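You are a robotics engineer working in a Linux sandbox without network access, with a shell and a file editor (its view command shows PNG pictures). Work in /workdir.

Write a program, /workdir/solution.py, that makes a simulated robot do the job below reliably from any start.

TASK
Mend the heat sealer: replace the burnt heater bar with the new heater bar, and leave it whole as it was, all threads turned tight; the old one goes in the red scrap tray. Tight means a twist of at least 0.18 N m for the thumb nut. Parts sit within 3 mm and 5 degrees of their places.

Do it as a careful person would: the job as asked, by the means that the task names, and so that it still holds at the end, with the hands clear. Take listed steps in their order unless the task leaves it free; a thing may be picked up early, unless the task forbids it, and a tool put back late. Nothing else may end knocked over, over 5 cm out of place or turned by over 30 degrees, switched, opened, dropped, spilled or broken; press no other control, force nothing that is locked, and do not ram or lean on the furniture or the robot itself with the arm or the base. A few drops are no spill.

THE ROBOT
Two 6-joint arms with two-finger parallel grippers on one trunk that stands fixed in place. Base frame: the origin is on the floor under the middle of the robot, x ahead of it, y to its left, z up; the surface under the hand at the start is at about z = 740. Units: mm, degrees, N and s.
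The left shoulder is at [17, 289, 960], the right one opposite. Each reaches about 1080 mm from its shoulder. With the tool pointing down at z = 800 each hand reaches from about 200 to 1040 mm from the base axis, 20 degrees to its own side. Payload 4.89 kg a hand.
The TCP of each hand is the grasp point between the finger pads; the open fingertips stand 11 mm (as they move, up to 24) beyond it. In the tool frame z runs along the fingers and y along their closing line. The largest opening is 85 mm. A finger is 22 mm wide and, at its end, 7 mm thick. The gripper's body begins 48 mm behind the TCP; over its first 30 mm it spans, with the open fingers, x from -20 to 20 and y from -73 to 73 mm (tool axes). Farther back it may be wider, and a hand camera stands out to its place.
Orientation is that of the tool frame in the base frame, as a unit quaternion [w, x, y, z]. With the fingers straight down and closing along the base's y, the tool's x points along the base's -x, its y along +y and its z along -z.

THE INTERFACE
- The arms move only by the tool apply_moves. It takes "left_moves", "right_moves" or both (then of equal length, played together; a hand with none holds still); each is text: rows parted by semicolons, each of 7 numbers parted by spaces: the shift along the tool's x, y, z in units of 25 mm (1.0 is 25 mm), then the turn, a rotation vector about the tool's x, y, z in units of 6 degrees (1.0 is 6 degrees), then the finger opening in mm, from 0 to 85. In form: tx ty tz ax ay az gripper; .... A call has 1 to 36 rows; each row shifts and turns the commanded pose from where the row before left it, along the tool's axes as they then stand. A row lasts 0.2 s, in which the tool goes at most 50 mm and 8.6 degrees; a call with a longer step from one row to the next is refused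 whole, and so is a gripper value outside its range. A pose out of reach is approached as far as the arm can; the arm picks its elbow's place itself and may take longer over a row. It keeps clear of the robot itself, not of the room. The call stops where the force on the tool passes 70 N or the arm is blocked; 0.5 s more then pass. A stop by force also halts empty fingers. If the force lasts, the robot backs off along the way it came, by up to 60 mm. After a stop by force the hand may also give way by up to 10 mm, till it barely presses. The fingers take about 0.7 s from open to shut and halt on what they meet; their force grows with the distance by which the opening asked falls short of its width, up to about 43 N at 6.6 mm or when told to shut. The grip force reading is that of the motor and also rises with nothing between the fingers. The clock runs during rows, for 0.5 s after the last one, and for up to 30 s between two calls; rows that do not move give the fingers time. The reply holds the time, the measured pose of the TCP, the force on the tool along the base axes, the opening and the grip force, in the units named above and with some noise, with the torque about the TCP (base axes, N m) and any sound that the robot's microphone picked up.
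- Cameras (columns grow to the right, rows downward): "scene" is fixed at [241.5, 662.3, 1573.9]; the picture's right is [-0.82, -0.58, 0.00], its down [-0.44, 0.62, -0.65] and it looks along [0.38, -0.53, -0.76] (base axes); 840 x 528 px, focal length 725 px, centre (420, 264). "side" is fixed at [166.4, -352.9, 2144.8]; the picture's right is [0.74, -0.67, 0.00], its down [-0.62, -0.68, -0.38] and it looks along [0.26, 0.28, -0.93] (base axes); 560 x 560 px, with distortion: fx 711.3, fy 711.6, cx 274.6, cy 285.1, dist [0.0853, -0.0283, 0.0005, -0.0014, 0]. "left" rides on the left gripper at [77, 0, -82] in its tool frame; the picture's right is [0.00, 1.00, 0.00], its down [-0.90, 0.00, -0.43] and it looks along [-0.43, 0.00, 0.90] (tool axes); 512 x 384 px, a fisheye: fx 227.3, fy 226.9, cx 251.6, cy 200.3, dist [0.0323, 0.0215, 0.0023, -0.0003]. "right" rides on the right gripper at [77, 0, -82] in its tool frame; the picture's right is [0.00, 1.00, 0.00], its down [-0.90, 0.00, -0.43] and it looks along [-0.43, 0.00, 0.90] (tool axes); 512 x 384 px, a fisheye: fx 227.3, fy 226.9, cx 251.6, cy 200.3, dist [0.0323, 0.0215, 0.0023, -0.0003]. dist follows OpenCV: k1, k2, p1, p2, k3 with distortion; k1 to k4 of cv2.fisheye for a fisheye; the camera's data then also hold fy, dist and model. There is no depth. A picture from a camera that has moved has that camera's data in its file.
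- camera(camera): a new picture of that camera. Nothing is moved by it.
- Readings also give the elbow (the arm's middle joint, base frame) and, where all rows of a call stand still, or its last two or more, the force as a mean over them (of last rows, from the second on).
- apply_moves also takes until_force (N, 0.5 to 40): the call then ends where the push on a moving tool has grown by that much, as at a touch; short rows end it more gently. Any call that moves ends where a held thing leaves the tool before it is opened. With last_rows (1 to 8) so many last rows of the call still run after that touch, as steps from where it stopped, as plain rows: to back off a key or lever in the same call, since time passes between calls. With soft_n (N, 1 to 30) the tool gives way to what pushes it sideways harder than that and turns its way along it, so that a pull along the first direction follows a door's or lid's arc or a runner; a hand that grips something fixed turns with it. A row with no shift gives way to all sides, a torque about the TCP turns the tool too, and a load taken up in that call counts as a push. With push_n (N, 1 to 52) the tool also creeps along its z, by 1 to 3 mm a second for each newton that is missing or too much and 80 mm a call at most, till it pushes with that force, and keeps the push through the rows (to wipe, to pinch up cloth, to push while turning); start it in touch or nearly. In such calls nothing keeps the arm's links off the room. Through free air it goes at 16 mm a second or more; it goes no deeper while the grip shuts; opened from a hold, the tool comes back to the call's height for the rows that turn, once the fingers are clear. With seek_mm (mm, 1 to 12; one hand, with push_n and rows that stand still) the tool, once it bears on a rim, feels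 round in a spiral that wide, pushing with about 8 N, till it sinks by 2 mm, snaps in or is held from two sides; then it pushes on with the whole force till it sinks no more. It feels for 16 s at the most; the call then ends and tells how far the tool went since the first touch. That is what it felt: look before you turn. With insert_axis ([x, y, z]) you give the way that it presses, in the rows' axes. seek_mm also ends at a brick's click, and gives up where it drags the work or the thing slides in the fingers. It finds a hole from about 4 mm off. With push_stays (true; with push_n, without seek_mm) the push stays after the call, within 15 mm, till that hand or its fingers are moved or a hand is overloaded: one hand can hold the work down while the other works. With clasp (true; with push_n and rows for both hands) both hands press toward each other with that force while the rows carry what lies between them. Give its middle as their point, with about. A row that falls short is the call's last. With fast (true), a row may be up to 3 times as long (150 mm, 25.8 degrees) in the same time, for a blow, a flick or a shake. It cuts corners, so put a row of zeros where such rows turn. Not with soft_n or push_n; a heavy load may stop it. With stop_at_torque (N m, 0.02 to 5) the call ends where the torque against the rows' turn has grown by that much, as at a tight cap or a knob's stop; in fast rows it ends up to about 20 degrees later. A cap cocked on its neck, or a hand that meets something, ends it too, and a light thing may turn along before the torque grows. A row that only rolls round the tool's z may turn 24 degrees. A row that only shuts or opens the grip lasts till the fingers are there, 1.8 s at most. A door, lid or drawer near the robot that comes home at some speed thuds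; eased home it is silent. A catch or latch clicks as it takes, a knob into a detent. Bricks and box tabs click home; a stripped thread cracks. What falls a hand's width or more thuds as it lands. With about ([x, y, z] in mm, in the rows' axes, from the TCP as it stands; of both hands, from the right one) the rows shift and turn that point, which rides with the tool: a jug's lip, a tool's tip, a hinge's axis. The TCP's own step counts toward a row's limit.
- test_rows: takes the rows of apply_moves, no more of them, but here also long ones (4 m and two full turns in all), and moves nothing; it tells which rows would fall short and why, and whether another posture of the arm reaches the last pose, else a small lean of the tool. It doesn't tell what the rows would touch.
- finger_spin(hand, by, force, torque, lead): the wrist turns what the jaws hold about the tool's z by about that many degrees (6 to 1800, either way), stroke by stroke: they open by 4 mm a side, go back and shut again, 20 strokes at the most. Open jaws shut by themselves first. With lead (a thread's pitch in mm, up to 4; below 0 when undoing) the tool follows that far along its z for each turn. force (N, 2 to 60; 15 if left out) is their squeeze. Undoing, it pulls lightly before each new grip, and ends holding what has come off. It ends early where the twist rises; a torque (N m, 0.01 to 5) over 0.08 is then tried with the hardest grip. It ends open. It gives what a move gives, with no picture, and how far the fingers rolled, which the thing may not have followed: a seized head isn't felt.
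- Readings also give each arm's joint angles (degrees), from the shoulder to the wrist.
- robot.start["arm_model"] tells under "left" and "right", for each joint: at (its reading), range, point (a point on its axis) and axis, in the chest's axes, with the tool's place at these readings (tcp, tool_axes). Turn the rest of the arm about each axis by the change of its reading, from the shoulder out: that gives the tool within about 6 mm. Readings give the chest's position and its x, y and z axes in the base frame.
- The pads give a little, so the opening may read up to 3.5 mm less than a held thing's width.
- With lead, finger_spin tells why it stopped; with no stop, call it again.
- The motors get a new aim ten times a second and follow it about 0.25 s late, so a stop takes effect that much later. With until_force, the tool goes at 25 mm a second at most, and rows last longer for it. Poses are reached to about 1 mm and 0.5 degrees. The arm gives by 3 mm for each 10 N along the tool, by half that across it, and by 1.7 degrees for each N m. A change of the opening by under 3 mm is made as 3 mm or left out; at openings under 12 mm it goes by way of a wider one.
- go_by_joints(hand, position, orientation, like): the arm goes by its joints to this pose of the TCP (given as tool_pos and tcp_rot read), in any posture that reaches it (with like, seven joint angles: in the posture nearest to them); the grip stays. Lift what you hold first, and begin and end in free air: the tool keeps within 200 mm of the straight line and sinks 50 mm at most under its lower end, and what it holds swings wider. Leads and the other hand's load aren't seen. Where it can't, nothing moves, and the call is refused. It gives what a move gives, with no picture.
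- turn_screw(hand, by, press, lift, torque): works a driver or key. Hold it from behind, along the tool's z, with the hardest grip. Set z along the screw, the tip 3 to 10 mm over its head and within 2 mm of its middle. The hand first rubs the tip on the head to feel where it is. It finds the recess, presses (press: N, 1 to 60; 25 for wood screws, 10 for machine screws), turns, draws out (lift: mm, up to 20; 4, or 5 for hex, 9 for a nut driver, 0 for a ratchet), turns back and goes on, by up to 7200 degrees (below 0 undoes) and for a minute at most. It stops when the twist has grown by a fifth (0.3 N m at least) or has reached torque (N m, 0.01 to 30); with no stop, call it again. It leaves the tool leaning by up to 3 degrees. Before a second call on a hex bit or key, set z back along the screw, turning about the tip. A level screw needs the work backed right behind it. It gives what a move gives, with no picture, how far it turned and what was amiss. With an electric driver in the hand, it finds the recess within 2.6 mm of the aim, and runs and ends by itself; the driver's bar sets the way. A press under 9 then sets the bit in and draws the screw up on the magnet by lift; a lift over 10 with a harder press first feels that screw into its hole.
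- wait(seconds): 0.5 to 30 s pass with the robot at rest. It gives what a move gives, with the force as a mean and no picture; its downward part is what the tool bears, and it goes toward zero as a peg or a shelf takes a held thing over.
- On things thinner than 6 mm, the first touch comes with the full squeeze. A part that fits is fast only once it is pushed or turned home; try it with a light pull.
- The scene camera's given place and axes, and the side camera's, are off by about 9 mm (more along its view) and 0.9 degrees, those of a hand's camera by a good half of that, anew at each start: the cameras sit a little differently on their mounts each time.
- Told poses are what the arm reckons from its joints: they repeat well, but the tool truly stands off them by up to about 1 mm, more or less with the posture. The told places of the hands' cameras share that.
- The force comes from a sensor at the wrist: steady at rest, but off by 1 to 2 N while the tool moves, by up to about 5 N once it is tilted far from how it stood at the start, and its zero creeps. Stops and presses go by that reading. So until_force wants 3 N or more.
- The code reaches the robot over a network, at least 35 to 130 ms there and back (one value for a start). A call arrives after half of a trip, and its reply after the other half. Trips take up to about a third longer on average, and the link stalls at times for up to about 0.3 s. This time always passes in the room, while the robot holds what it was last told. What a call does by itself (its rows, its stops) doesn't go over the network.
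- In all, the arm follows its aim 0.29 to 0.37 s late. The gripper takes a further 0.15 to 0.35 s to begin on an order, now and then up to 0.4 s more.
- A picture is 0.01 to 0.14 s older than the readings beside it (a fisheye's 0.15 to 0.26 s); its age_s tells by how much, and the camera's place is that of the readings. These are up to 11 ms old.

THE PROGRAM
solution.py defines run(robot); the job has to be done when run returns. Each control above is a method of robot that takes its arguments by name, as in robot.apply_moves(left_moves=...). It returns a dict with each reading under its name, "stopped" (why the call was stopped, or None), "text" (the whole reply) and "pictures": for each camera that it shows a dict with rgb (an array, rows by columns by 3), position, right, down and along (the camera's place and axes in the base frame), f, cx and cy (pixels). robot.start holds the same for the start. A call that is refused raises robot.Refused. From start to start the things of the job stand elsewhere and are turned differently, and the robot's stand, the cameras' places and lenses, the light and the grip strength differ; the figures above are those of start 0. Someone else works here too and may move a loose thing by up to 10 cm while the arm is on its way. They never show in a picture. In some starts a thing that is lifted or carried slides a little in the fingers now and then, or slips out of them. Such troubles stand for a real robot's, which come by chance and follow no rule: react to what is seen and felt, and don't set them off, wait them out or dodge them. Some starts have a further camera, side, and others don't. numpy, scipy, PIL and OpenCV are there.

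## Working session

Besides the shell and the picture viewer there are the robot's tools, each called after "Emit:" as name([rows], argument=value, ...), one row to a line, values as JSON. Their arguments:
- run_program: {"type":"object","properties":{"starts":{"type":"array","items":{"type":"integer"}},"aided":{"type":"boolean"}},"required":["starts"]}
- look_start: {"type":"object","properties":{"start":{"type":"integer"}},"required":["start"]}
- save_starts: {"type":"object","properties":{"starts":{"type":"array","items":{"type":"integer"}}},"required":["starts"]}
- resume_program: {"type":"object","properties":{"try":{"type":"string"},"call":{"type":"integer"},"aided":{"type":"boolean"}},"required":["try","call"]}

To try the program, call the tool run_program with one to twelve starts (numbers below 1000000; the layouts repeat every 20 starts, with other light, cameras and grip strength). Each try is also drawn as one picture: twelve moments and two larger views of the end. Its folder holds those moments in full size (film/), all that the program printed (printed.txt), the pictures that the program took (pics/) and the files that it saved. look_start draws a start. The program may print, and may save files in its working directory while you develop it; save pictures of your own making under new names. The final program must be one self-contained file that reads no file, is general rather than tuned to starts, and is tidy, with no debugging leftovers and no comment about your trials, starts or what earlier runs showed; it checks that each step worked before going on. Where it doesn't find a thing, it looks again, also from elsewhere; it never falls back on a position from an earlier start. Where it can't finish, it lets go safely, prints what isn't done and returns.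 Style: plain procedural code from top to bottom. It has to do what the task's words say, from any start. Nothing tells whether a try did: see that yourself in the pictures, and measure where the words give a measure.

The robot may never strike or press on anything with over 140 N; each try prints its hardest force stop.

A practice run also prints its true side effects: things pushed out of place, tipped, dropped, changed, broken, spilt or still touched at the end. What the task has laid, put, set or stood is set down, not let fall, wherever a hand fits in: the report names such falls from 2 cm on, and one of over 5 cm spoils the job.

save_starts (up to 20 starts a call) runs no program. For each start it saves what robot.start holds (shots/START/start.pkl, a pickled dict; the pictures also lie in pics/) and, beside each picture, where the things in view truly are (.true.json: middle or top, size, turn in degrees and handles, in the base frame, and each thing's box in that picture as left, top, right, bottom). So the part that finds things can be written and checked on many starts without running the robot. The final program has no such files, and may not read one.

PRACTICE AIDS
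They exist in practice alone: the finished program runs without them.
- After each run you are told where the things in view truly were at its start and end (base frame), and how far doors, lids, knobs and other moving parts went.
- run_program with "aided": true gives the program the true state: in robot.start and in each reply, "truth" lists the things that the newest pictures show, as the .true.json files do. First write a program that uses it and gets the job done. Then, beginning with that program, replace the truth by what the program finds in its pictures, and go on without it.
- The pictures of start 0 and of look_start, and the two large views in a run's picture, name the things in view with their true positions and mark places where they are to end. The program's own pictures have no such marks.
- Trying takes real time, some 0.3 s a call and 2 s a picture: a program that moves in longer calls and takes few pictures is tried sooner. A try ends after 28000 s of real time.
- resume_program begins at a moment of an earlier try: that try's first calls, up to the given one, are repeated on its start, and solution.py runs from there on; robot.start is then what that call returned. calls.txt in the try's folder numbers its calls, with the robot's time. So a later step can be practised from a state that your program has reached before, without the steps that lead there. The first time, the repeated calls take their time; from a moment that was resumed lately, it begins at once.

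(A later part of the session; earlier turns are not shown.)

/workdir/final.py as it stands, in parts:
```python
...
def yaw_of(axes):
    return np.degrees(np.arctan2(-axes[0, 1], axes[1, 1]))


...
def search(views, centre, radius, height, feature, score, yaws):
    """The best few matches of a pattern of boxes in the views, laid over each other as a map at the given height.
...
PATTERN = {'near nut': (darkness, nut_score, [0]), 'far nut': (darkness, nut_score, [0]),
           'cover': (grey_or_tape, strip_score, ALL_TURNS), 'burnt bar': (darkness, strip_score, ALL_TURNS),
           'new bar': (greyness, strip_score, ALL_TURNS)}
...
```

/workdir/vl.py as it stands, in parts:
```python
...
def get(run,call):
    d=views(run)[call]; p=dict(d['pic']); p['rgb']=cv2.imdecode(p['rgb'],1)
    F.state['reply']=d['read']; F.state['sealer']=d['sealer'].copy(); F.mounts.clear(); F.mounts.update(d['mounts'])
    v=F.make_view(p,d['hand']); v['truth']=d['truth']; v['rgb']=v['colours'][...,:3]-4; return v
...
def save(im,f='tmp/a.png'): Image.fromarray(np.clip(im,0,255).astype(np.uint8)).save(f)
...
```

```bash
cd /workdir && ./lg.sh 024_start2 300 470 | head -90; grep -n "70 N\|passed its" runs/024_start2/log.txt | cut -c1-260
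```

```text
[301] INDUCED DROP near nut
[301] >> fit_nut (right, near nut)
[304] cam jaw[530, -51, 803]y-90.0 t0 thu[666, 7, 753]y40.0 t90
[310] r n36 {uf: 4} [444.3, -50.5, 844.5] yaw-0.5 F [-0.2, -0.8, 1] w 0.0 STOP32
[311] feel (right, [445.0 -51.1 827.2 0.0 0. ]) -> -6.5
[311] is_seated (right, near nut) -> False
[311] >> survey (right, near nut, [444.9 -50.9 813.2 90.2 0. ])
[321] spot_part -> ([666.9 4.0 757.2 0. 0. ], False)
[324] r n26 {uf: 4} [667.2, -4.1, 820.3] yaw-45.0 F [-0.7, -0.6, 2.5] w 0.0 STOP3
[325] confirm (right, near nut, [666.9 4.0 757.2 0. 0. ]) -> [666.9 4.0 796.5 0. 0. ]
[325] >> drag_clear (right, near nut, [666.9 4.0 796.5 0. 0. ])
[325] plan_drag (right, near nut, [666.9 4.0 796.5 0. 0. ]) -> [-25.9 15. 0. ]
[328] r n36 {uf: 4} [655.7, 5, 803.5] yaw-45.0 F [-0.3, -0.5, -0.3] w 0.0 STOP25
[329] r n10 {push_n: 7} [630.8, 20.9, 785.9] yaw-45.0 F [1.7, 2.3, 5.8] w 0.0
[333] cam thu[610, -25, 804]y-82.0 t0
[333] spot_part -> ([668.9 5.0 757.2 0. 0. ], False)
[335] spot_part -> ([666.9 5.0 757.2 0. 0. ], False)
[338] r n26 {uf: 4} [667.1, -2.7, 820.3] yaw-45.4 F [-0.4, -0.5, 2.5] w 0.0 STOP3
[339] confirm (right, near nut, [666.9 5.0 757.2 0. 0. ]) -> [666.9 5.0 796.5 0. 0. ]
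[339] >> drag_clear (right, near nut, [666.9 5.0 796.5 0. 0. ])
[339] plan_drag (right, near nut, [666.9 5.0 796.5 0. 0. ]) -> [-25.9 15. 0. ]
[342] r n36 {uf: 4} [655.9, 5, 809.1] yaw-44.9 F [-0.3, -0.6, -0.8] w 0.0 STOP23
[343] r n10 {push_n: 7} [630.3, 20.2, 780.1] yaw-44.8 F [1.4, -0.2, 3.1] w 0.0
[347] cam thu[606, -26, 804]y-74.0 t0
[347] spot_part -> ([666.9 6.0 757.2 0. 0. ], False)
[349] spot_part -> ([666.9 4.0 757.2 0. 0. ], False)
[351] >> fit_nut (right, near nut)
[357] spot_part -> ([668.8 6.0 757.2 0. 0. ], False)
[359] spot_part -> ([666.8 4.0 757.2 0. 0. ], False)
[361] >> fit_nut (right, near nut)
[367] spot_part -> ([668.7 6.1 757.2 0. 0. ], False)
[369] spot_part -> ([666.7 4.1 757.2 0. 0. ], False)
[372] r n26 {uf: 4} [666.6, -4, 820.3] yaw-45.0 F [-0.9, -1.3, 3.5] w 0.0 STOP3
[373] confirm (right, near nut, [666.7 4.1 757.2 0. 0. ]) -> [666.7 4.1 796.5 0. 0. ]
[373] >> drag_clear (right, near nut, [666.7 4.1 796.5 0. 0. ])
[373] plan_drag (right, near nut, [666.7 4.1 796.5 0. 0. ]) -> [-25.9 15. 0. ]
[376] r n36 {uf: 4} [656, 5.3, 809.3] yaw-45.0 F [-0.3, -0.4, -1.2] w 0.0 STOP23
[377] r n10 {push_n: 7} [630.3, 19.5, 779.7] yaw-44.9 F [0, -1, -0.3] w 0.0 [stops so far: 2, the hardest at 70 N]
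[381] cam thu[605, -26, 804]y-73.0 t0
[381] spot_part -> ([668.7 5.1 757.2 0. 0. ], False)
[383] spot_part -> ([666.7 5.1 757.2 0. 0. ], False)
[385] >> fit_nut (right, near nut)
[391] spot_part -> ([667.0 4.8 757.2 0. 0. ], False)
[393] spot_part -> ([669.0 4.8 757.2 0. 0. ], False)
[395] >> fit_nut (right, near nut)
[401] spot_part -> ([667.0 5.3 757.2 0. 0. ], False)
[403] spot_part -> ([667.0 3.3 757.2 0. 0. ], False)
[406] r n26 {uf: 4} [666.7, -4.5, 820.2] yaw-44.9 F [-0.6, -1.2, 2.2] w 0.0 STOP3
[407] confirm (right, near nut, [667.0 3.3 757.2 0. 0. ]) -> [667.0 3.3 796.4 0. 0. ]
[407] >> drag_clear (right, near nut, [667.0 3.3 796.4 0. 0. ])
[407] plan_drag (right, near nut, [667.0 3.3 796.4 0. 0. ]) -> [-25.9 15. 0. ]
[410] r n36 {uf: 4} [656, 3.3, 813.7] yaw-44.9 F [-0.3, -0.8, 0.4] w 0.0 STOP21
[411] r n10 {push_n: 7} [629.8, 17.6, 798.9] yaw-44.9 F [0.2, -1.8, -0.8] w 0.0 [stops so far: 4, the hardest at 70 N]
[415] spot_part -> ([667.0 4.3 757.2 0. 0. ], False)
[417] spot_part -> ([667.0 4.3 757.2 0. 0. ], False)
[420] r n26 {uf: 4} [666.8, -3.1, 820.2] yaw-45.3 F [-1, -1.1, 2.4] w 0.0 STOP3
[421] confirm (right, near nut, [667.0 4.3 757.2 0. 0. ]) -> [667.0 4.3 796.4 0. 0. ]
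[421] >> drag_clear (right, near nut, [667.0 4.3 796.4 0. 0. ])
[421] plan_drag (right, near nut, [667.0 4.3 796.4 0. 0. ]) -> [-25.9 15. 0. ]
[424] r n36 {uf: 4} [656, 4.3, 811.3] yaw-44.8 F [-0.2, 0.3, -1.3] w 0.0 STOP22
[425] r n10 {push_n: 7} [630.1, 18.9, 789] yaw-44.8 F [0.2, -1.3, -0.9] w 0.0 [stops so far: 4, the hardest at 70 N]
[429] spot_part -> ([667.0 5.3 757.2 0. 0. ], False)
[431] spot_part -> ([669.0 5.3 757.2 0. 0. ], False)
[434] r n26 {uf: 4} [669.3, -2.5, 820.4] yaw-45.2 F [-1.1, -2, 1.1] w 0.0 STOP3
[435] confirm (right, near nut, [669.0 5.3 757.2 0. 0. ]) -> [669.0 5.3 796.6 0. 0. ]
[435] >> drag_clear (right, near nut, [669.0 5.3 796.6 0. 0. ])
[435] plan_drag (right, near nut, [669.0 5.3 796.6 0. 0. ]) -> [-25.9 15. 0. ]
[438] r n36 {uf: 4} [658.1, 5.6, 789.6] yaw-44.7 F [-0.5, -1.2, -0.1] w 0.0 STOP34
[439] r n10 {push_n: 7} [632.2, 20, 784.5] yaw-44.7 F [0.1, -1.8, -1.1] w 0.0 [stops so far: 4, the hardest at 70 N]
[443] cam thu[657, 13, 751]y44.0 t43
[443] spot_part -> ([657.0 8.3 757.2 0. 0. ], False)
[445] spot_part -> ([657.0 10.3 757.2 0. 0. ], False)
[446] confirm (right, near nut, [657.0 10.3 757.2 0. 0. ]) -> None
[446] >> survey (right, near nut, [643.0 20.3 796.6 0. 0. ])
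[456] spot_part -> ([657.0 8.3 757.2 0. 0. ], False)
[459] r n26 {uf: 4} [657.4, -3.3, 820.2] yaw-44.8 F [-0.5, -1.8, 0.7] w 0.0 STOP2
[460] confirm (right, near nut, [657.0 8.3 757.2 0. 0. ]) -> [657.0 8.3 796.4 0. 0. ]
[460] >> drag_clear (right, near nut, [657.0 8.3 796.4 0. 0. ])
[460] plan_drag (right, near nut, [657.0 8.3 796.4 0. 0. ]) -> [-7.5 12.9 0. ]
[463] r n36 {uf: 4} [653.1, 8.2, 789.4] yaw-44.8 F [-0.7, -1.6, 0.6] w 0.0 STOP33
[464] r n8 {push_n: 7} [645.9, 21.3, 783.7] yaw-44.8 F [0.2, -1.9, -1.5] w 0.0 [stops so far: 4, the hardest at 70 N]
[468] cam thu[653, 20, 748]y48.0 t0
[468] spot_part -> ([652.8 19.1 757.2 0. 0. ], True)
[468] >> drag_clear (right, near nut, [652.8 19.1 757.2 0. 0. ])
[468] plan_drag (right, near nut, [652.8 19.1 757.2 0. 0. ]) -> [-25.9 15. 0. ]
524:[351 t726] r n7  [666.9, -3.6, 820.3] e [-0.1  0.3  9.3] yaw-45.0 F [-1.2, -1.5, 2.5] T [0.14, -0.03, 0.01] w 0.0 stopped in row 7 (right hand): the force on the tool passed its limit  ['stops so far: 1, the hardest at 70 N']
526:[352 t727] r n2  [666.8, -3.7, 820.1] e [-0.1 -0.1 -0.2] yaw-45.0 F [-0.4, -0.8, -0.5] T [0.14, -0.02, 0.01] w 34.7  ['stops so far: 1, the hardest at 70 N']
527:[353 t731] r n16  [521.7, -51.9, 861.7] e [ 0.1 -0.5 -0.5] yaw-0.0 F [0.0, -1.1, -0.4] T [0.18, 0.03, -0.01] w 34.7  ['stops so far: 1, the hardest at 70 N']
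532:[355 t733] r n2  [521.6, -51.9, 861.7] e [-0.1  0.   0. ] yaw-0.0 F [-0.1, -1.3, -0.4] T [0.22, 0.01, 0.0] w 44.9  ['stops so far: 1, the hardest at 70 N']
533:[356 t737] r n19  [640.9, 20.4, 874.7] e [0.1 0.3 0.2] yaw-74.8 F [-0.6, -1.1, -0.8] T [0.15, -0.06, -0.01] w 44.9  ['stops so far: 1, the hardest at 70 N']
537:[358 t740] r n9  [668.2, 6.2, 877.1] e [-0.6  0.1 -0.1] yaw-45.0 F [-0.9, -0.9, -0.8] T [0.12, -0.11, 0.0] w 44.9  ['stops so far: 1, the hardest at 70 N']
542:[360 t742] r n2  [668.2, 6.2, 877.2] e [-0.3  0.1  0. ] yaw-45.0 F [-0.7, -0.8, -0.8] T [0.12, -0.1, 0.0] w 0.0  ['stops so far: 1, the hardest at 70 N']
543:[361 t744] r n7  [666.6, -4.0, 820.5] e [-0.2 -0.1  9.5] yaw-45.1 F [-0.9, -1.7, 3.2] T [0.16, -0.04, -0.04] w 0.0 stopped in row 7 (right hand): the force on the tool passed its limit  ['stops so far: 2, the hardest at 70 N']
545:[362 t746] r n2  [666.6, -4.0, 820.5] e [0. 0. 0.] yaw-45.1 F [0.2, -1.0, -0.5] T [0.16, 0.03, -0.02] w 34.7  ['stops so far: 2, the hardest at 70 N']
546:[363 t750] r n16  [522.1, -51.2, 861.4] e [ 0.7  0.2 -0.8] yaw-0.1 F [0.2, -0.9, -0.7] T [0.14, 0.04, 0.0] w 34.7  ['stops so far: 2, the hardest at 70 N']
551:[365 t751] r n2  [522.0, -51.2, 861.4] e [-0.1  0.   0. ] yaw-0.1 F [0.2, -0.7, -0.7] T [0.11, 0.04, 0.0] w 44.9  ['stops so far: 2, the hardest at 70 N']
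552:[366 t756] r n19  [640.4, 20.2, 874.5] e [-0.3  0.   0. ] yaw-74.8 F [-0.1, -0.7, -0.7] T [0.11, 0.0, -0.04] w 44.9  ['stops so far: 2, the hardest at 70 N']
556:[368 t758] r n9  [668.6, 6.5, 877.2] e [-0.1  0.3  0. ] yaw-44.9 F [-0.8, -0.6, -0.6] T [0.1, -0.08, -0.02] w 44.9  ['stops so far: 2, the hardest at 70 N']
561:[370 t760] r n2  [668.6, 6.5, 877.3] e [-0.1  0.2  0.1] yaw-44.9 F [-0.9, -0.7, -0.5] T [0.11, -0.09, -0.02] w 0.0  ['stops so far: 2, the hardest at 70 N']
562:[371 t762] r n7  [666.5, -4.0, 820.2] e [-0.2 -0.2  9.2] yaw-45.0 F [-5.9, -3.4, 20.2] T [0.05, -0.07, -0.04] w 0.0  ['stops so far: 2, the hardest at 70 N']
563:[372 t764] r n26 {'until_force': 4} [666.6, -4.0, 820.3] e [ 0.1  0.  51.3] yaw-45.0 F [-0.9, -1.3, 3.5] T [0.16, 0.09, 0.0] w 0.0 stopped in row 3 (right hand): the force on the tool changed by as muc ['stops so far: 2, the hardest at 70 N']
564:[373 t765] r n3  [666.4, -3.9, 850.1] e [-0.   0.  -0.2] yaw-45.0 F [-0.1, -0.9, -1.4] T [0.14, -0.01, -0.03] w 0.0  ['stops so far: 2, the hardest at 70 N']
570:[374 t768] r n2  [666.5, -3.9, 850.1] e [0.1 0.  0. ] yaw-45.0 F [-0.4, -1.2, -1.4] T [0.18, -0.04, -0.03] w 0.0  ['stops so far: 2, the hardest at 70 N']
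571:[375 t770] r n6  [655.6, 4.4, 849.9] e [-0.1  0.2 -0.4] yaw-44.9 F [-0.7, -1.4, -0.6] T [0.23, -0.1, 0.0] w 0.0  ['stops so far: 2, the hardest at 70 N']
572:[376 t775] r n36 {'until_force': 4} [656.0, 5.3, 809.3] e [ 0.3  1.  40.3] yaw-45.0 F [-0.3, -0.4, -1.2] T [0.2, -0.01, -0.02] w 0.0 stopped in row 23 (right hand): the force on the tool changed by as mu ['stops so far: 2, the hardest at 70 N']
573:[377 t778] r n10 {'push_n': 7} [630.3, 19.5, 779.7] e [  0.3  -0.8 -29.6] yaw-44.9 F [0.0, -1.0, -0.3] T [0.18, -0.02, -0.01] w 0.0  ['stops so far: 2, the hardest at 70 N']
575:[378 t779] r n3  [629.4, 19.1, 809.3] e [-1.  -0.5 -0.4] yaw-44.9 F [0.2, -1.2, -1.4] T [0.2, 0.05, -0.04] w 0.0  ['stops so far: 2, the hardest at 70 N']
579:[379 t781] r n2  [630.1, 20.1, 809.9] e [0.7 1.  0.6] yaw-45.0 F [0.6, 1.8, -1.2] T [0.2, 0.01, -0.05] w 44.9  ['stops so far: 2, the hardest at 70 N']
580:[380 t784] r n10  [641.2, 19.2, 874.8] e [0.5 0.  0.3] yaw-74.8 F [-0.6, -1.1, -1.1] T [0.17, -0.07, -0.04] w 45.3  ['stops so far: 2, the hardest at 70 N']
584:[382 t786] r n9  [669.1, 4.8, 876.6] e [ 0.4 -0.4 -0.6] yaw-45.1 F [-1.1, -1.3, -1.1] T [0.17, -0.15, -0.03] w 45.3  ['stops so far: 2, the hardest at 70 N']
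589:[384 t788] r n2  [669.2, 4.8, 876.7] e [ 0.3 -0.2 -0.2] yaw-45.1 F [-0.7, -1.1, -1.2] T [0.15, -0.1, -0.03] w 0.0  ['stops so far: 2, the hardest at 70 N']
590:[385 t790] r n7  [666.5, -2.8, 820.2] e [-0.2  0.   9.2] yaw-45.2 F [-1.5, -1.9, 1.7] T [0.15, 0.02, -0.04] w 0.0 stopped in row 7 (right hand): the force on the tool passed its limit  ['stops so far: 3, the hardest at 70 N']
592:[386 t792] r n2  [666.6, -2.5, 820.2] e [0.1 0.3 0. ] yaw-45.2 F [-0.6, -1.1, -1.0] T [0.2, -0.08, -0.02] w 34.7  ['stops so far: 3, the hardest at 70 N']
593:[387 t796] r n16  [521.5, -51.0, 861.9] e [ 0.1  0.3 -0.3] yaw0.0 F [0.3, -1.3, -0.4] T [0.2, 0.06, 0.0] w 34.7  ['stops so far: 3, the hardest at 70 N']
598:[389 t798] r n2  [521.4, -51.0, 861.9] e [-0.1  0.   0. ] yaw-0.1 F [0.5, -1.5, -0.7] T [0.23, 0.09, -0.01] w 44.9  ['stops so far: 3, the hardest at 70 N']
599:[390 t802] r n19  [641.6, 18.2, 874.8] e [ 0.5 -0.7  0.3] yaw-74.9 F [-0.8, -1.2, -0.7] T [0.18, -0.11, 0.0] w 44.9  ['stops so far: 3, the hardest at 70 N']
603:[392 t805] r n7  [666.8, 5.2, 876.5] e [-0.3  0.3 -0.7] yaw-60.0 F [-0.8, -1.0, -0.9] T [0.15, -0.12, -0.03] w 44.9  ['stops so far: 3, the hardest at 70 N']
608:[394 t807] r n2  [666.8, 5.2, 876.5] e [-0.1  0.2 -0.4] yaw-60.0 F [-0.9, -0.6, -1.0] T [0.08, -0.13, -0.04] w 0.0  ['stops so far: 3, the hardest at 70 N']
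609:[395 t809] r n8  [669.6, -2.5, 820.5] e [0.5 0.6 9.5] yaw-44.9 F [0.9, -0.2, 2.5] T [0.25, -0.06, 0.0] w 0.0 stopped in row 8 (right hand): the force on the tool passed its limit  ['stops so far: 4, the hardest at 70 N']
611:[396 t811] r n2  [669.2, -2.5, 820.0] e [-0.4  0.  -0.5] yaw-44.9 F [-0.6, -1.4, -0.8] T [0.22, -0.07, -0.02] w 34.7  ['stops so far: 4, the hardest at 70 N']
612:[397 t815] r n16  [521.2, -52.0, 862.4] e [-0.5 -0.4  0.2] yaw-0.1 F [0.1, -1.1, -0.6] T [0.17, 0.05, -0.03] w 34.7  ['stops so far: 4, the hardest at 70 N']
617:[399 t816] r n2  [521.2, -52.0, 862.4] e [0. 0. 0.] yaw0.5 F [0.0, -0.8, -0.8] T [0.13, 0.03, -0.03] w 44.9  ['stops so far: 4, the hardest at 70 N']
618:[400 t821] r n19  [640.5, 19.3, 874.4] e [-0.5 -0.  -0.1] yaw-74.7 F [-0.7, -1.4, -0.7] T [0.2, -0.09, -0.02] w 44.9  ['stops so far: 4, the hardest at 70 N']
622:[402 t823] r n7  [667.2, 6.1, 877.3] e [0.2 0.8 0.1] yaw-60.0 F [-1.1, -1.1, -0.4] T [0.17, -0.13, -0.01] w 44.9  ['stops so far: 4, the hardest at 70 N']
627:[404 t825] r n2  [667.3, 6.1, 877.3] e [0.2 0.4 0. ] yaw-60.0 F [-1.0, -1.6, -0.7] T [0.24, -0.11, -0.02] w 0.0  ['stops so far: 4, the hardest at 70 N']
628:[405 t827] r n8  [666.7, -4.4, 820.1] e [-0.3  0.3  9.1] yaw-44.9 F [-6.7, -3.3, 20.3] T [0.0, 0.03, -0.06] w 0.0  ['stops so far: 4, the hardest at 70 N']
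629:[406 t828] r n26 {'until_force': 4} [666.7, -4.5, 820.2] e [ 0.  -0.1 51.2] yaw-44.9 F [-0.6, -1.2, 2.2] T [0.15, -0.05, -0.03] w 0.0 stopped in row 3 (right hand): the force on the tool changed by as muc ['stops so far: 4, the hardest at 70 N']
630:[407 t830] r n3  [667.4, -4.3, 849.3] e [ 0.8  0.2 -0.9] yaw-44.9 F [-0.5, -1.0, -1.2] T [0.14, -0.06, -0.04] w 0.0  ['stops so far: 4, the hardest at 70 N']
636:[408 t832] r n2  [667.5, -4.3, 849.3] e [0.1 0.  0. ] yaw-44.9 F [-0.4, -0.8, -1.2] T [0.12, -0.04, -0.03] w 0.0  ['stops so far: 4, the hardest at 70 N']
637:[409 t834] r n6  [655.5, 2.8, 850.2] e [-0.5 -0.5  0. ] yaw-44.9 F [-0.3, -1.0, -0.3] T [0.16, -0.02, -0.02] w 0.0  ['stops so far: 4, the hardest at 70 N']
638:[410 t839] r n36 {'until_force': 4} [656.0, 3.3, 813.7] e [ 0.2  0.2 44.7] yaw-44.9 F [-0.3, -0.8, 0.4] T [0.16, -0.09, -0.02] w 0.0 stopped in row 21 (right hand): the force on the tool changed by as mu ['stops so far: 4, the hardest at 70 N']
639:[411 t842] r n10 {'push_n': 7} [629.8, 17.6, 798.9] e [ -0.2  -0.7 -14.8] yaw-44.9 F [0.2, -1.8, -0.8] T [0.29, 0.02, -0.01] w 0.0  ['stops so far: 4, the hardest at 70 N']
641:[412 t843] r n4  [630.0, 17.6, 829.2] e [ 0.3 -0.   0.3] yaw-44.9 F [-0.7, -1.6, -1.4] T [0.24, -0.08, -0.03] w 0.0  ['stops so far: 4, the hardest at 70 N']
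645:[413 t845] r n2  [630.0, 17.7, 829.2] e [0.  0.1 0. ] yaw-44.9 F [-0.7, -1.1, -1.1] T [0.18, -0.08, -0.03] w 45.3  ['stops so far: 4, the hardest at 70 N']
646:[414 t848] r n10  [641.4, 18.6, 874.4] e [ 0.4  0.3 -0. ] yaw-74.8 F [-1.2, -1.5, -0.5] T [0.22, -0.15, -0.03] w 45.3  ['stops so far: 4, the hardest at 70 N']
650:[416 t850] r n7  [666.5, 4.5, 876.6] e [-0.5  0.2 -0.6] yaw-60.0 F [-0.6, -0.8, -1.0] T [0.12, -0.06, -0.02] w 45.3  ['stops so far: 4, the hardest at 70 N']
655:[418 t852] r n2  [666.6, 4.5, 876.6] e [-0.3  0.1 -0.4] yaw-60.0 F [-1.0, -0.7, -1.2] T [0.11, -0.13, -0.01] w 0.0  ['stops so far: 4, the hardest at 70 N']
656:[419 t854] r n8  [666.8, -3.2, 820.1] e [-0.2  0.5  9.1] yaw-45.3 F [-5.6, -3.9, 20.7] T [0.07, -0.02, -0.03] w 0.0  ['stops so far: 4, the hardest at 70 N']
657:[420 t856] r n26 {'until_force': 4} [666.8, -3.1, 820.2] e [ 0.   0.1 51.2] yaw-45.3 F [-1.0, -1.1, 2.4] T [0.2, -0.06, 0.0] w 0.0 stopped in row 3 (right hand): the force on the tool changed by as muc ['stops so far: 4, the hardest at 70 N']
< truncated lines 140-362 >
... 70 N']
1294:[693 t1461] r n6  [654.6, 25.7, 835.3] e [ 0.2 -0.8  0.1] yaw-74.9 F [0.3, -1.6, -0.9] T [0.25, 0.09, 0.01] w 44.9  ['stops so far: 4, the hardest at 70 N']
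1303:[695 t1463] r n3  [654.8, 26.5, 864.9] e [ 0.4  0.2 -0.3] yaw-74.9 F [-0.5, -1.8, -1.5] T [0.27, -0.06, -0.02] w 44.9  ['stops so far: 4, the hardest at 70 N']
1307:[696 t1464] r n2  [654.7, 26.6, 865.1] e [ 0.1  0.2 -0. ] yaw-74.9 F [-0.3, -1.4, -1.4] T [0.23, -0.02, -0.02] w 44.9  ['stops so far: 4, the hardest at 70 N']
1308:[697 t1466] r n6  [654.8, 26.6, 835.5] e [ 0.6 -0.   0.3] yaw-74.9 F [0.1, -2.0, -1.3] T [0.31, 0.03, -0.01] w 44.9  ['stops so far: 4, the hardest at 70 N']
1317:[699 t1468] r n3  [654.1, 26.4, 865.2] e [-0.3 -0.2 -0.1] yaw-74.9 F [0.2, -1.5, -1.3] T [0.23, 0.07, -0.01] w 44.9  ['stops so far: 4, the hardest at 70 N']
1321:[700 t1470] r n2  [654.2, 26.4, 865.1] e [-0.1 -0.2 -0.2] yaw-74.9 F [0.1, -1.3, -1.5] T [0.2, 0.05, -0.01] w 44.9  ['stops so far: 4, the hardest at 70 N']
1322:[701 t1472] r n6  [654.4, 26.4, 835.0] e [-0.   0.1 -0.2] yaw-74.9 F [0.1, -2.0, -0.5] T [0.29, 0.05, 0.01] w 44.9  ['stops so far: 4, the hardest at 70 N']
1331:[703 t1474] r n3  [654.6, 26.4, 865.2] e [0.2 0.  0.1] yaw-74.9 F [0.1, -1.9, -1.4] T [0.3, 0.04, -0.04] w 44.9  ['stops so far: 4, the hardest at 70 N']
1335:[704 t1475] r n2  [654.6, 26.4, 865.2] e [0.1 0.  0. ] yaw-74.9 F [0.2, -1.8, -1.6] T [0.29, 0.05, -0.04] w 44.9  ['stops so far: 4, the hardest at 70 N']
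1336:[705 t1477] r n6  [654.9, 26.4, 835.0] e [ 0.5  0.1 -0.2] yaw-74.9 F [0.2, -1.8, -1.0] T [0.25, 0.04, -0.01] w 44.9  ['stops so far: 4, the hardest at 70 N']
1345:[707 t1479] r n3  [654.3, 26.5, 865.2] e [-0.2  0.2  0.1] yaw-74.9 F [-0.1, -1.5, -1.6] T [0.24, 0.02, -0.03] w 44.9  ['stops so far: 4, the hardest at 70 N']
1349:[708 t1480] r n2  [654.3, 26.5, 865.2] e [-0.2  0.1  0. ] yaw-74.9 F [0.5, -1.4, -1.7] T [0.23, 0.09, -0.03] w 44.9  ['stops so far: 4, the hardest at 70 N']
1350:[709 t1482] r n6  [654.3, 26.3, 835.1] e [-0.1  0.  -0.1] yaw-74.9 F [0.4, -1.2, -0.7] T [0.18, 0.1, 0.0] w 44.9  ['stops so far: 4, the hardest at 70 N']
1359:[711 t1484] r n3  [654.4, 26.2, 865.3] e [ 0.  -0.1  0.1] yaw-74.9 F [0.1, -1.5, -1.7] T [0.22, 0.03, -0.01] w 44.9  ['stops so far: 4, the hardest at 70 N']
1362:[712 t1486] r n2  [654.4, 26.2, 865.3] e [ 0.  -0.1  0.1] yaw-74.9 F [0.4, -1.7, -1.8] T [0.25, 0.08, 0.0] w 34.7  ['stops so far: 4, the hardest at 70 N']
1363:[713 t1490] r n19  [521.2, -50.6, 861.4] e [-0.5  0.8 -0.8] yaw-0.1 F [0.7, -1.6, -1.0] T [0.23, 0.13, 0.0] w 34.7  ['stops so far: 4, the hardest at 70 N']
1368:[715 t1492] r n2  [521.2, -50.6, 861.4] e [0. 0. 0.] yaw-0.1 F [0.8, -1.4, -1.0] T [0.2, 0.14, 0.0] w 44.9  ['stops so far: 4, the hardest at 70 N']
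1369:[716 t1496] r n19  [654.8, 26.0, 835.8] e [ 0.4 -0.3  0.6] yaw-75.0 F [0.1, -1.7, -0.8] T [0.24, 0.03, -0.01] w 44.9  ['stops so far: 4, the hardest at 70 N']
1378:[718 t1499] r n3  [654.8, 26.2, 865.5] e [-0.1  0.  -0.3] yaw-75.0 F [0.0, -1.4, -2.0] T [0.21, 0.05, -0.02] w 44.9  ['stops so far: 4, the hardest at 70 N']
1382:[719 t1500] r n2  [654.8, 26.2, 865.3] e [-0.1  0.  -0.3] yaw-75.0 F [0.1, -1.4, -2.0] T [0.21, 0.05, -0.02] w 44.9  ['stops so far: 4, the hardest at 70 N']
1383:[720 t1502] r n6  [653.7, 26.6, 835.4] e [-0.4  0.   0.2] yaw-74.7 F [0.4, -1.5, -0.8] T [0.21, 0.08, 0.01] w 44.9  ['stops so far: 4, the hardest at 70 N']
1392:[722 t1504] r n4  [653.8, 26.6, 865.4] e [-0.1  0.   0.1] yaw-74.7 F [0.3, -1.5, -1.6] T [0.24, 0.07, -0.03] w 44.9  ['stops so far: 4, the hardest at 70 N']
1396:[723 t1505] r n2  [653.8, 26.6, 865.3] e [-0.1  0.  -0. ] yaw-74.7 F [0.3, -1.9, -1.6] T [0.28, 0.07, -0.03] w 44.9  ['stops so far: 4, the hardest at 70 N']
1397:[724 t1507] r n6  [654.1, 26.7, 835.3] e [-0.1  0.2  0.1] yaw-74.7 F [0.5, -1.4, -1.1] T [0.21, 0.09, 0.03] w 44.9  ['stops so far: 4, the hardest at 70 N']
1406:[726 t1510] r n4  [653.8, 26.7, 864.7] e [-0.4  0.2 -0.5] yaw-74.7 F [0.2, -1.7, -1.7] T [0.26, 0.05, 0.0] w 44.9  ['stops so far: 4, the hardest at 70 N']
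1410:[727 t1511] r n2  [653.8, 26.7, 864.7] e [-0.3  0.1 -0.4] yaw-74.7 F [0.4, -1.8, -2.0] T [0.27, 0.09, -0.01] w 44.9  ['stops so far: 4, the hardest at 70 N']
1411:[728 t1513] r n6  [654.4, 26.2, 835.4] e [-0.  -0.2  0.2] yaw-74.7 F [0.5, -1.5, -0.3] T [0.22, 0.1, 0.01] w 44.9  ['stops so far: 4, the hardest at 70 N']
1420:[730 t1515] r n4  [654.4, 26.2, 865.4] e [-0.  -0.1  0.1] yaw-74.7 F [0.3, -1.2, -1.5] T [0.19, 0.06, -0.01] w 44.9  ['stops so far: 4, the hardest at 70 N']
1424:[731 t1516] r n2  [654.4, 26.2, 865.2] e [-0.  -0.1 -0.1] yaw-74.7 F [0.2, -1.5, -1.6] T [0.21, 0.04, 0.0] w 44.9  ['stops so far: 4, the hardest at 70 N']
1425:[732 t1518] r n6  [654.4, 26.2, 834.6] e [-0.  -0.3 -0.6] yaw-75.2 F [0.6, -1.3, -1.5] T [0.21, 0.08, 0.02] w 44.9  ['stops so far: 4, the hardest at 70 N']
1434:[734 t1521] r n4  [654.4, 26.4, 864.9] e [-0.   0.  -0.1] yaw-75.2 F [0.5, -1.2, -1.8] T [0.17, 0.09, -0.03] w 44.9  ['stops so far: 4, the hardest at 70 N']
1438:[735 t1522] r n2  [654.4, 26.4, 864.8] e [-0.   0.  -0.2] yaw-75.2 F [0.3, -1.6, -1.7] T [0.22, 0.07, -0.03] w 44.9  ['stops so far: 4, the hardest at 70 N']
1439:[736 t1524] r n6  [654.6, 26.1, 835.2] e [ 0.5 -0.3  0. ] yaw-74.7 F [0.3, -1.1, -0.9] T [0.15, 0.07, 0.01] w 44.9  ['stops so far: 4, the hardest at 70 N']
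1448:[738 t1526] r n4  [654.6, 26.7, 865.5] e [0.3 0.4 0.3] yaw-74.7 F [0.6, -2.0, -1.9] T [0.29, 0.1, -0.01] w 44.9  ['stops so far: 4, the hardest at 70 N']
1452:[739 t1528] r n2  [654.6, 26.8, 865.5] e [0.2 0.4 0.2] yaw-74.7 F [0.3, -1.9, -2.1] T [0.28, 0.07, -0.02] w 44.9  ['stops so far: 4, the hardest at 70 N']
1453:[740 t1530] r n6  [653.6, 26.8, 834.7] e [-0.5  0.5 -0.5] yaw-74.7 F [0.7, -1.5, -0.7] T [0.23, 0.12, 0.01] w 44.9  ['stops so far: 4, the hardest at 70 N']
1462:[742 t1532] r n4  [653.8, 26.7, 865.1] e [-0.2  0.2  0.1] yaw-74.7 F [0.4, -1.5, -1.8] T [0.22, 0.09, -0.02] w 44.9  ['stops so far: 4, the hardest at 70 N']
1466:[743 t1533] r n2  [653.8, 26.7, 865.1] e [-0.1  0.2  0. ] yaw-74.7 F [0.3, -1.8, -1.9] T [0.26, 0.08, -0.02] w 44.9  ['stops so far: 4, the hardest at 70 N']
1467:[744 t1535] r n6  [654.0, 26.2, 835.3] e [-0.2 -0.1  0.1] yaw-75.2 F [0.3, -1.6, -0.7] T [0.22, 0.06, -0.01] w 44.9  ['stops so far: 4, the hardest at 70 N']
1476:[746 t1538] r n4  [654.2, 26.1, 865.7] e [ 0.1 -0.2  0.5] yaw-75.2 F [0.3, -1.5, -1.3] T [0.23, 0.06, -0.02] w 44.9  ['stops so far: 4, the hardest at 70 N']
1480:[747 t1539] r n2  [654.2, 26.2, 865.7] e [ 0.  -0.   0.3] yaw-75.2 F [0.4, -1.5, -1.2] T [0.23, 0.07, -0.02] w 44.9  ['stops so far: 4, the hardest at 70 N']
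1481:[748 t1541] r n6  [655.0, 26.2, 834.7] e [ 0.4 -0.2 -0.5] yaw-75.2 F [0.2, -1.7, -1.1] T [0.26, 0.06, 0.0] w 44.9  ['stops so far: 4, the hardest at 70 N']
1490:[750 t1543] r n4  [655.0, 26.2, 865.0] e [ 0.3 -0.1 -0. ] yaw-75.2 F [0.2, -1.6, -1.4] T [0.23, 0.05, 0.0] w 44.9  ['stops so far: 4, the hardest at 70 N']
1494:[751 t1544] r n2  [655.0, 26.2, 865.0] e [ 0.2 -0.1 -0. ] yaw-75.2 F [0.4, -1.6, -1.8] T [0.24, 0.08, 0.0] w 44.9  ['stops so far: 4, the hardest at 70 N']
1495:[752 t1546] r n6  [654.1, 26.6, 835.4] e [-0.2  0.1  0.2] yaw-74.7 F [0.3, -1.8, -1.0] T [0.27, 0.06, 0.0] w 44.9  ['stops so far: 4, the hardest at 70 N']
1504:[754 t1549] r n4  [654.0, 26.7, 865.2] e [-0.2  0.2 -0.1] yaw-74.7 F [0.5, -1.6, -1.6] T [0.26, 0.09, -0.02] w 44.9  ['stops so far: 4, the hardest at 70 N']
1508:[755 t1550] r n2  [654.0, 26.7, 865.2] e [-0.1  0.1 -0. ] yaw-74.7 F [0.5, -1.9, -1.8] T [0.29, 0.08, -0.02] w 44.9  ['stops so far: 4, the hardest at 70 N']
1509:[756 t1552] r n6  [654.3, 26.7, 835.4] e [-0.1  0.1  0.2] yaw-74.7 F [0.6, -1.6, -0.6] T [0.24, 0.1, -0.02] w 44.9  ['stops so far: 4, the hardest at 70 N']
1518:[758 t1554] r n3  [654.1, 26.5, 865.0] e [-0.3 -0.2 -0.3] yaw-74.7 F [0.6, -1.7, -2.0] T [0.25, 0.11, -0.03] w 44.9  ['stops so far: 4, the hardest at 70 N']
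1522:[759 t1556] r n2  [654.2, 26.5, 865.0] e [-0.1 -0.2 -0.2] yaw-74.7 F [0.3, -2.0, -1.5] T [0.3, 0.08, -0.03] w 44.9  ['stops so far: 4, the hardest at 70 N']
1523:[760 t1558] r n6  [654.6, 25.5, 835.4] e [ 0.1 -0.7  0.2] yaw-75.2 F [0.5, -1.7, -0.8] T [0.27, 0.08, 0.0] w 44.9  ['stops so far: 4, the hardest at 70 N']
1532:[762 t1560] r n4  [654.5, 26.1, 865.0] e [-0.   0.1 -0.3] yaw-75.2 F [0.4, -1.7, -2.2] T [0.27, 0.08, -0.05] w 44.9  ['stops so far: 4, the hardest at 70 N']
1535:[763 t1562] r n2  [654.5, 26.1, 865.0] e [-0.   0.1 -0.2] yaw-75.2 F [0.3, -1.8, -2.3] T [0.29, 0.06, -0.05] w 34.7  ['stops so far: 4, the hardest at 70 N']
1536:[764 t1567] r n19  [522.1, -51.2, 862.5] e [0.4 0.3 0.3] yaw-0.1 F [0.2, -1.6, -0.8] T [0.24, 0.04, -0.02] w 34.7  ['stops so far: 4, the hardest at 70 N']
1541:[766 t1568] r n2  [522.1, -51.2, 862.5] e [0. 0. 0.] yaw-0.1 F [-0.1, -1.4, -0.7] T [0.2, 0.0, -0.01] w 44.9  ['stops so far: 4, the hardest at 70 N']
1542:[767 t1573] r n19  [653.9, 26.6, 835.5] e [-0.4  0.3  0.3] yaw-74.9 F [0.1, -1.5, -1.1] T [0.19, 0.03, 0.02] w 44.9  ['stops so far: 4, the hardest at 70 N']
1551:[769 t1576] r n3  [653.4, 26.6, 866.0] e [-0.4 -0.   0.5] yaw-74.9 F [-0.1, -1.5, -1.8] T [0.22, 0.0, -0.01] w 44.9  ['stops so far: 4, the hardest at 70 N']
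1555:[770 t1577] r n2  [653.4, 26.6, 865.9] e [-0.2 -0.   0.2] yaw-74.9 F [0.1, -1.2, -1.3] T [0.18, 0.04, 0.0] w 44.9  ['stops so far: 4, the hardest at 70 N']
1556:[771 t1578] r n6  [654.3, 26.8, 835.7] e [-0.2  0.3  0.5] yaw-74.9 F [0.4, -1.8, -0.6] T [0.26, 0.07, 0.01] w 44.9  ['stops so far: 4, the hardest at 70 N']
1565:[773 t1581] r n4  [654.5, 27.1, 865.0] e [ 0.1  0.5 -0.4] yaw-74.9 F [0.5, -1.7, -1.5] T [0.24, 0.07, -0.02] w 44.9  ['stops so far: 4, the hardest at 70 N']
1569:[774 t1582] r n2  [654.5, 27.1, 864.9] e [ 0.1  0.3 -0.4] yaw-74.9 F [0.3, -1.7, -1.6] T [0.23, 0.05, -0.02] w 44.9  ['stops so far: 4, the hardest at 70 N']
1570:[775 t1584] r n6  [654.1, 25.9, 835.3] e [-0.1 -0.4  0.1] yaw-74.9 F [0.1, -1.5, -1.2] T [0.23, 0.02, -0.02] w 44.9  ['stops so far: 4, the hardest at 70 N']
1579:[777 t1587] r n4  [654.3, 25.9, 865.5] e [ 0.1 -0.3  0.3] yaw-74.9 F [0.6, -1.5, -1.7] T [0.21, 0.07, -0.02] w 44.9  ['stops so far: 4, the hardest at 70 N']
1583:[778 t1588] r n2  [654.3, 25.9, 865.5] e [ 0.1 -0.2  0.2] yaw-74.9 F [0.8, -1.6, -1.5] T [0.23, 0.11, -0.02] w 44.9  ['stops so far: 4, the hardest at 70 N']
1584:[779 t1590] r n6  [653.9, 26.9, 835.2] e [-0.3  0.4  0. ] yaw-74.9 F [0.6, -1.6, -0.9] T [0.24, 0.11, 0.0] w 44.9  ['stops so far: 4, the hardest at 70 N']
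1593:[781 t1593] r n4  [654.1, 26.9, 864.9] e [ 0.1  0.3 -0.3] yaw-74.9 F [0.5, -1.6, -1.2] T [0.23, 0.09, -0.03] w 44.9  ['stops so far: 4, the hardest at 70 N']
1597:[782 t1594] r n2  [654.1, 27.0, 864.8] e [ 0.   0.3 -0.3] yaw-74.9 F [0.4, -1.4, -1.5] T [0.2, 0.08, -0.03] w 44.9  ['stops so far: 4, the hardest at 70 N']
1598:[783 t1596] r n6  [654.4, 26.4, 835.3] e [ 0.2 -0.2  0.1] yaw-74.9 F [0.0, -1.6, -0.9] T [0.25, 0.03, 0.01] w 44.9  ['stops so far: 4, the hardest at 70 N']
1607:[785 t1599] r n4  [654.6, 26.2, 865.4] e [ 0.3 -0.3  0.2] yaw-74.9 F [0.1, -1.3, -1.7] T [0.2, 0.05, -0.04] w 44.9  ['stops so far: 4, the hardest at 70 N']
1611:[786 t1600] r n2  [654.6, 26.2, 865.1] e [ 0.2 -0.2 -0.2] yaw-74.9 F [-0.3, -1.3, -1.4] T [0.18, -0.01, -0.04] w 44.9  ['stops so far: 4, the hardest at 70 N']
1612:[787 t1602] r n6  [654.3, 26.5, 834.6] e [ 0.1  0.2 -0.6] yaw-74.9 F [0.5, -1.7, -0.7] T [0.26, 0.1, 0.01] w 44.9  ['stops so far: 4, the hardest at 70 N']
1621:[789 t1605] r n3  [653.7, 26.3, 865.2] e [-0.6 -0.1  0.2] yaw-74.9 F [0.3, -1.4, -1.4] T [0.21, 0.08, -0.03] w 44.9  ['stops so far: 4, the hardest at 70 N']
1625:[790 t1606] r n2  [653.8, 26.3, 865.2] e [-0.3 -0.1  0.1] yaw-74.9 F [0.5, -1.3, -1.2] T [0.2, 0.1, -0.02] w 44.9  ['stops so far: 4, the hardest at 70 N']
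1626:[791 t1608] r n6  [654.7, 26.7, 835.4] e [0.3 0.1 0.2] yaw-75.3 F [0.4, -1.6, -0.6] T [0.23, 0.09, 0.02] w 44.9  ['stops so far: 4, the hardest at 70 N']
1635:[793 t1610] r n3  [654.8, 26.6, 865.6] e [ 0.3 -0.   0.3] yaw-75.2 F [0.1, -1.6, -1.5] T [0.23, 0.04, -0.01] w 44.9  ['stops so far: 4, the hardest at 70 N']
1639:[794 t1612] r n2  [654.8, 26.6, 865.5] e [ 0.2 -0.   0.1] yaw-75.2 F [0.3, -1.4, -1.6] T [0.2, 0.06, 0.0] w 44.9  ['stops so far: 4, the hardest at 70 N']
1640:[795 t1614] r n6  [654.1, 26.3, 835.0] e [-0.3 -0.1 -0.2] yaw-75.3 F [0.5, -1.4, -0.6] T [0.21, 0.08, 0.01] w 44.9  ['stops so far: 4, the hardest at 70 N']
1649:[797 t1616] r n3  [654.1, 26.0, 864.6] e [-0.2 -0.4 -0.5] yaw-75.2 F [0.5, -1.5, -1.2] T [0.21, 0.1, -0.02] w 44.9  ['stops so far: 4, the hardest at 70 N']
1653:[798 t1617] r n2  [654.1, 26.0, 864.5] e [-0.1 -0.3 -0.5] yaw-75.2 F [0.4, -1.2, -1.0] T [0.17, 0.07, -0.01] w 44.9  ['stops so far: 4, the hardest at 70 N']
1654:[799 t1619] r n6  [654.5, 26.3, 835.0] e [ 0.1 -0.1 -0.2] yaw-74.7 F [0.1, -1.7, -0.6] T [0.24, 0.04, 0.01] w 44.9  ['stops so far: 4, the hardest at 70 N']
1663:[801 t1622] r n3  [654.1, 26.2, 864.8] e [-0.3 -0.2 -0.3] yaw-74.7 F [0.8, -1.2, -0.9] T [0.19, 0.14, -0.02] w 44.9  ['stops so far: 4, the hardest at 70 N']
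1667:[802 t1623] r n2  [654.1, 26.3, 864.7] e [-0.2 -0.  -0.3] yaw-74.7 F [0.9, -1.5, -1.5] T [0.23, 0.15, -0.02] w 44.9  ['stops so far: 4, the hardest at 70 N']
1668:[803 t1625] r n6  [653.8, 26.9, 835.0] e [-0.3  0.5 -0.2] yaw-74.7 F [0.3, -1.2, -0.8] T [0.17, 0.05, 0.0] w 44.9  ['stops so far: 4, the hardest at 70 N']
1677:[805 t1628] r n3  [653.9, 26.6, 864.7] e [-0.1  0.  -0.4] yaw-74.7 F [0.5, -1.5, -1.6] T [0.23, 0.1, -0.05] w 44.9  ['stops so far: 4, the hardest at 70 N']
1681:[806 t1629] r n2  [653.9, 26.6, 864.7] e [-0.1  0.  -0.3] yaw-74.7 F [0.5, -1.7, -1.8] T [0.25, 0.09, -0.04] w 44.9  ['stops so far: 4, the hardest at 70 N']
1682:[807 t1630] r n6  [654.5, 25.8, 835.9] e [ 0.1 -0.3  0.7] yaw-75.0 F [0.3, -1.8, -0.3] T [0.25, 0.06, 0.0] w 44.9  ['stops so far: 4, the hardest at 70 N']
1691:[809 t1634] r n4  [654.3, 25.6, 865.1] e [-0.1 -0.4 -0.3] yaw-75.0 F [0.2, -1.6, -1.3] T [0.23, 0.04, -0.02] w 44.9  ['stops so far: 4, the hardest at 70 N']
1695:[810 t1635] r n2  [654.4, 25.7, 865.1] e [ 0.  -0.2 -0.2] yaw-75.0 F [0.3, -1.7, -1.5] T [0.24, 0.04, -0.02] w 44.9  ['stops so far: 4, the hardest at 70 N']
1696:[811 t1636] r n6  [654.6, 26.8, 835.6] e [0.2 0.3 0.4] yaw-75.0 F [0.3, -1.3, -0.9] T [0.19, 0.05, 0.01] w 44.9  ['stops so far: 4, the hardest at 70 N']
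1705:[813 t1639] r n4  [654.4, 27.0, 865.1] e [-0.1  0.4 -0.2] yaw-75.0 F [0.4, -1.8, -1.5] T [0.28, 0.08, -0.02] w 44.9  ['stops so far: 4, the hardest at 70 N']
1707:[814 t1641] r n4  [654.7, 26.9, 915.0] e [ 0.2  0.4 -0.3] yaw-75.0 F [0.2, -1.8, -1.4] T [0.26, 0.04, -0.02] w 44.9  ['stops so far: 4, the hardest at 70 N']
1708:[815 t1647] r n29  [329.8, -559.1, 1063.8] e [-0.2  0.9  3.8] yaw0.0 F [0.3, -1.6, -1.2] T [0.23, 0.07, -0.02] w 44.9  ['stops so far: 4, the hardest at 70 N']
```

```bash
cd /workdir && ./lg.sh 024_start6 300 560 | grep -v "survey\|spot_sealer" | cut -c1-150 | head -60; echo; ./lg.sh 024_start4 426 450 | cut -c1-150 | head -20
```

```text
[301] INDUCED DROP near nut
[301] >> fit_nut (right, near nut)
[304] cam thu[527, 118, 751]y58.0 t42
[310] r n36 {uf: 4} [444.4, 49.5, 843.8] yaw0.1 F [0.9, 0, 1.7] w 0.0 STOP32
[311] feel (right, [444.7 49.4 826.7 -0.0 0. ]) -> -6.7
[311] is_seated (right, near nut) -> False
[321] spot_part -> (None, False)
[338] spot_part -> (None, False)
[348] spot_part -> (None, False)
[372] spot_part -> (None, False)
[382] spot_part -> (None, False)
[389] >> fit_nut (right, near nut)
[398] r n36 {uf: 4} [443.8, 49.9, 843.9] yaw0.2 F [1.1, -0.1, 1.6] w 0.0 STOP32
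[399] feel (right, [444.5 49.7 826.7 -0.0 0. ]) -> -6.6
[399] is_seated (right, near nut) -> False
[409] spot_part -> (None, False)
[426] spot_part -> (None, False)
[436] spot_part -> (None, False)
[460] spot_part -> (None, False)
[470] spot_part -> (None, False)
[477] >> fit_nut (right, near nut)
[486] r n36 {uf: 4} [444.8, 50, 843.9] yaw-0.2 F [1.7, 0.1, 1.5] w 0.0 STOP32
[487] feel (right, [444.2 49.5 826.7 -0.0 0. ]) -> -6.6
[487] is_seated (right, near nut) -> False
[497] spot_part -> (None, False)
[514] spot_part -> ([529.7 114.0 756.7 0. 0. ], False)
[517] r n21 {uf: 4} [530, 114.2, 788.3] yaw89.6 F [1.5, -0.6, 1.3] w 0.0 STOP14
[518] confirm (right, near nut, [529.7 114.0 756.7 0. 0. ]) -> [529.7 114.0 764.5 0. 0. ]
[521] cam thu[527, 118, 751]y58.0 t43
[525] r n14 {uf: 6} [529.8, 114.4, 766] yaw90.2 F [1, 0.1, 1.1] w 35.9
[527] r n24 {uf: 12} [529.7, 114, 835.1] yaw89.7 F [0.9, -0.2, 0.1] w 26.0
[527] >> lay_aside (right, ([ 528.6 -158.9 739.7 ], [ 524.6 -218.9 739.7 ], [ 468.6 -162.8 739.7 ]))
[529] r n6 {uf: 6} [530.5, -158, 773.4] yaw90.2 F [1.2, 0, 0.9] w 26.0
[530] r n8 {uf: 5} [530.3, -158.2, 766.1] yaw90.2 F [1.7, 0.1, 2.1] w 26.0 STOP8
[535] cam thu[527, -155, 751]y56.0 t43
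[535] spot_part -> ([ 528.3 -156.2 756.7 0. 0. ], False)
[538] r n21 {uf: 4} [528.1, -156.4, 789.2] yaw90.2 F [0.9, -0.1, 1.5] w 0.0 STOP13
[539] confirm (right, near nut, [ 528.3 -156.2 756.7 0. 0. ]) -> [ 528.3 -156.2 765.4 0. 0. ]
[545] tipped_pose (right, near nut, [ 528.3 -156.2 765.4 0. 0. ]) -> [ 531.5 -152.7 756.5 29.5 42. ]
[545] >> tip_nut (right, near nut, [ 531.5 -152.7 756.5 29.5 42. ])
[548] >> fit_nut (right, near nut)
[560] spot_part -> ([ 529.6 -157.9 756.7 0. 0. ], False)

[426] r n3 {uf: 12} [614.8, -20.1, 830.5] yaw90.4 F [0.1, -0.4, -0.2] w 26.0
[426] >> start_nut (right, far nut)
[428] INDUCED DROP far nut
[428] >> fit_nut (right, far nut)
[431] cam thu[721, 179, 748]y66.0 t0
[437] r n36 {uf: 4} [614.9, -49.2, 844.6] yaw-0.0 F [-0.2, -0.7, 1] w 0.0 STOP32
[438] feel (right, [614.9 -49.8 827.4 0.0 0. ]) -> -6.6
[438] is_seated (right, far nut) -> False
[438] >> survey (right, far nut, [615.3 -49.5 813.4 89.9 0. ])
[445] >> survey (right, far nut, [ 530.2 -228.8 1016.4 ])
```

```bash
cd /workdir && cat vl.py; grep -n "inspect\|survey" runs/024_start6/log.txt | awk -F'[][]' '$2+0>300 && $2+0<345' | cut -c1-140 | head -20
```

```text
import pickle,numpy as np,cv2
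import final as F
from PIL import Image
np.set_printoptions(precision=2,suppress=True,linewidth=190)
_c={}
def views(run):
    if run not in _c: _c[run]={v['call']:v for v in pickle.load(open(f'/workdir/runs/{run}/views.pkl','rb'))}
    return _c[run]
def get(run,call):
    d=views(run)[call]; p=dict(d['pic']); p['rgb']=cv2.imdecode(p['rgb'],1)
    F.state['reply']=d['read']; F.state['sealer']=d['sealer'].copy(); F.mounts.clear(); F.mounts.update(d['mounts'])
    v=F.make_view(p,d['hand']); v['truth']=d['truth']; v['rgb']=v['colours'][...,:3]-4; return v
def tr(v,name): return [t for t in v['truth'] or [] if t['name'].startswith(name) and 'centre' in t]
def rect(v,pose,xr,yr,st=.25):
    g=np.stack(np.broadcast_arrays(np.arange(*xr,st)[None],np.arange(*yr,st)[:,None],0.),-1)
    return F.sample(v,F.project(v,F.to_base(np.array(pose,float),g)))[...,:3]
def save(im,f='tmp/a.png'): Image.fromarray(np.clip(im,0,255).astype(np.uint8)).save(f)
def overlay(v,pose,shape,sc=3,col=(255,0,0),im=None):
    if im is None: im=cv2.resize(v['rgb'],None,fx=sc,fy=sc,interpolation=cv2.INTER_CUBIC).clip(0,255).astype(np.uint8)
    sh=shape(F.to_own(pose,F.camera_pose(v)[0])); P=F.to_base(pose,sh[:,:3])
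    for p,s in zip(F.project(v,P),F.in_sight(v,P)): cv2.circle(im,tuple(((p+.5)*sc-.5).round().astype(int).tolist()),1,col if s else (0,255,255),-1)
    return im
451:[311 t662] >> survey (right, near nut, [443.78  49.37 812.7   90.28   0.  ])
459:[318 t672]    survey  -> ([524.78 112.37 756.7    0.     0.  ])
460:[318 t672] >> inspect (right, near nut, [524.78 112.37 756.7    0.     0.  ])
466:[321 t679]    inspect  -> (None, False)
467:[321 t679] >> survey (right, near nut, [ 529.1  -130.98 1015.7 ])
475:[328 t691]    survey  -> ()
476:[328 t691] >> survey (right, near nut, [ 549.18   49.01 1015.7 ])
484:[335 t701]    survey  -> ([528.18 112.01 756.7    0.     0.  ])
485:[335 t701] >> inspect (right, near nut, [528.18 112.01 756.7    0.     0.  ])
491:[338 t708]    inspect  -> (None, False)
492:[338 t708] >> survey (right, near nut, [ 549.25  219.01 1015.7 ])
```

```bash
cd /workdir && cat > t36.py <<'E'
from vl import *
r='024_start6'
ims=[]
for c in (321,514):
    v=get(r,c); ims.append(cv2.resize(v['rgb'][60:330,110:400],None,fx=2,fy=2))
    for h in (752,):
        print(c,v['tool_place'],F.yaw_of(v['tool_axes']),[(round(s,2),p) for s,p in F.search([v],[525,112],90,h,*F.PATTERN['near nut'])][:4])
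save(np.hstack(ims))
E
python3 t36.py
```

```text
321 [525.1 112.6 834.8] 89.6758373900793 []
514 [528.3 112.4 835.5] -89.83791901929587 [(1.02, array([529., 114., 752.,   0.,   0.])), (0.04, array([553.,  96., 752.,   0.,   0.])), (0.02, array([611., 108., 752.,   0.,   0.])), (0.02, array([437., 102., 752.,   0.,   0.]))]
```

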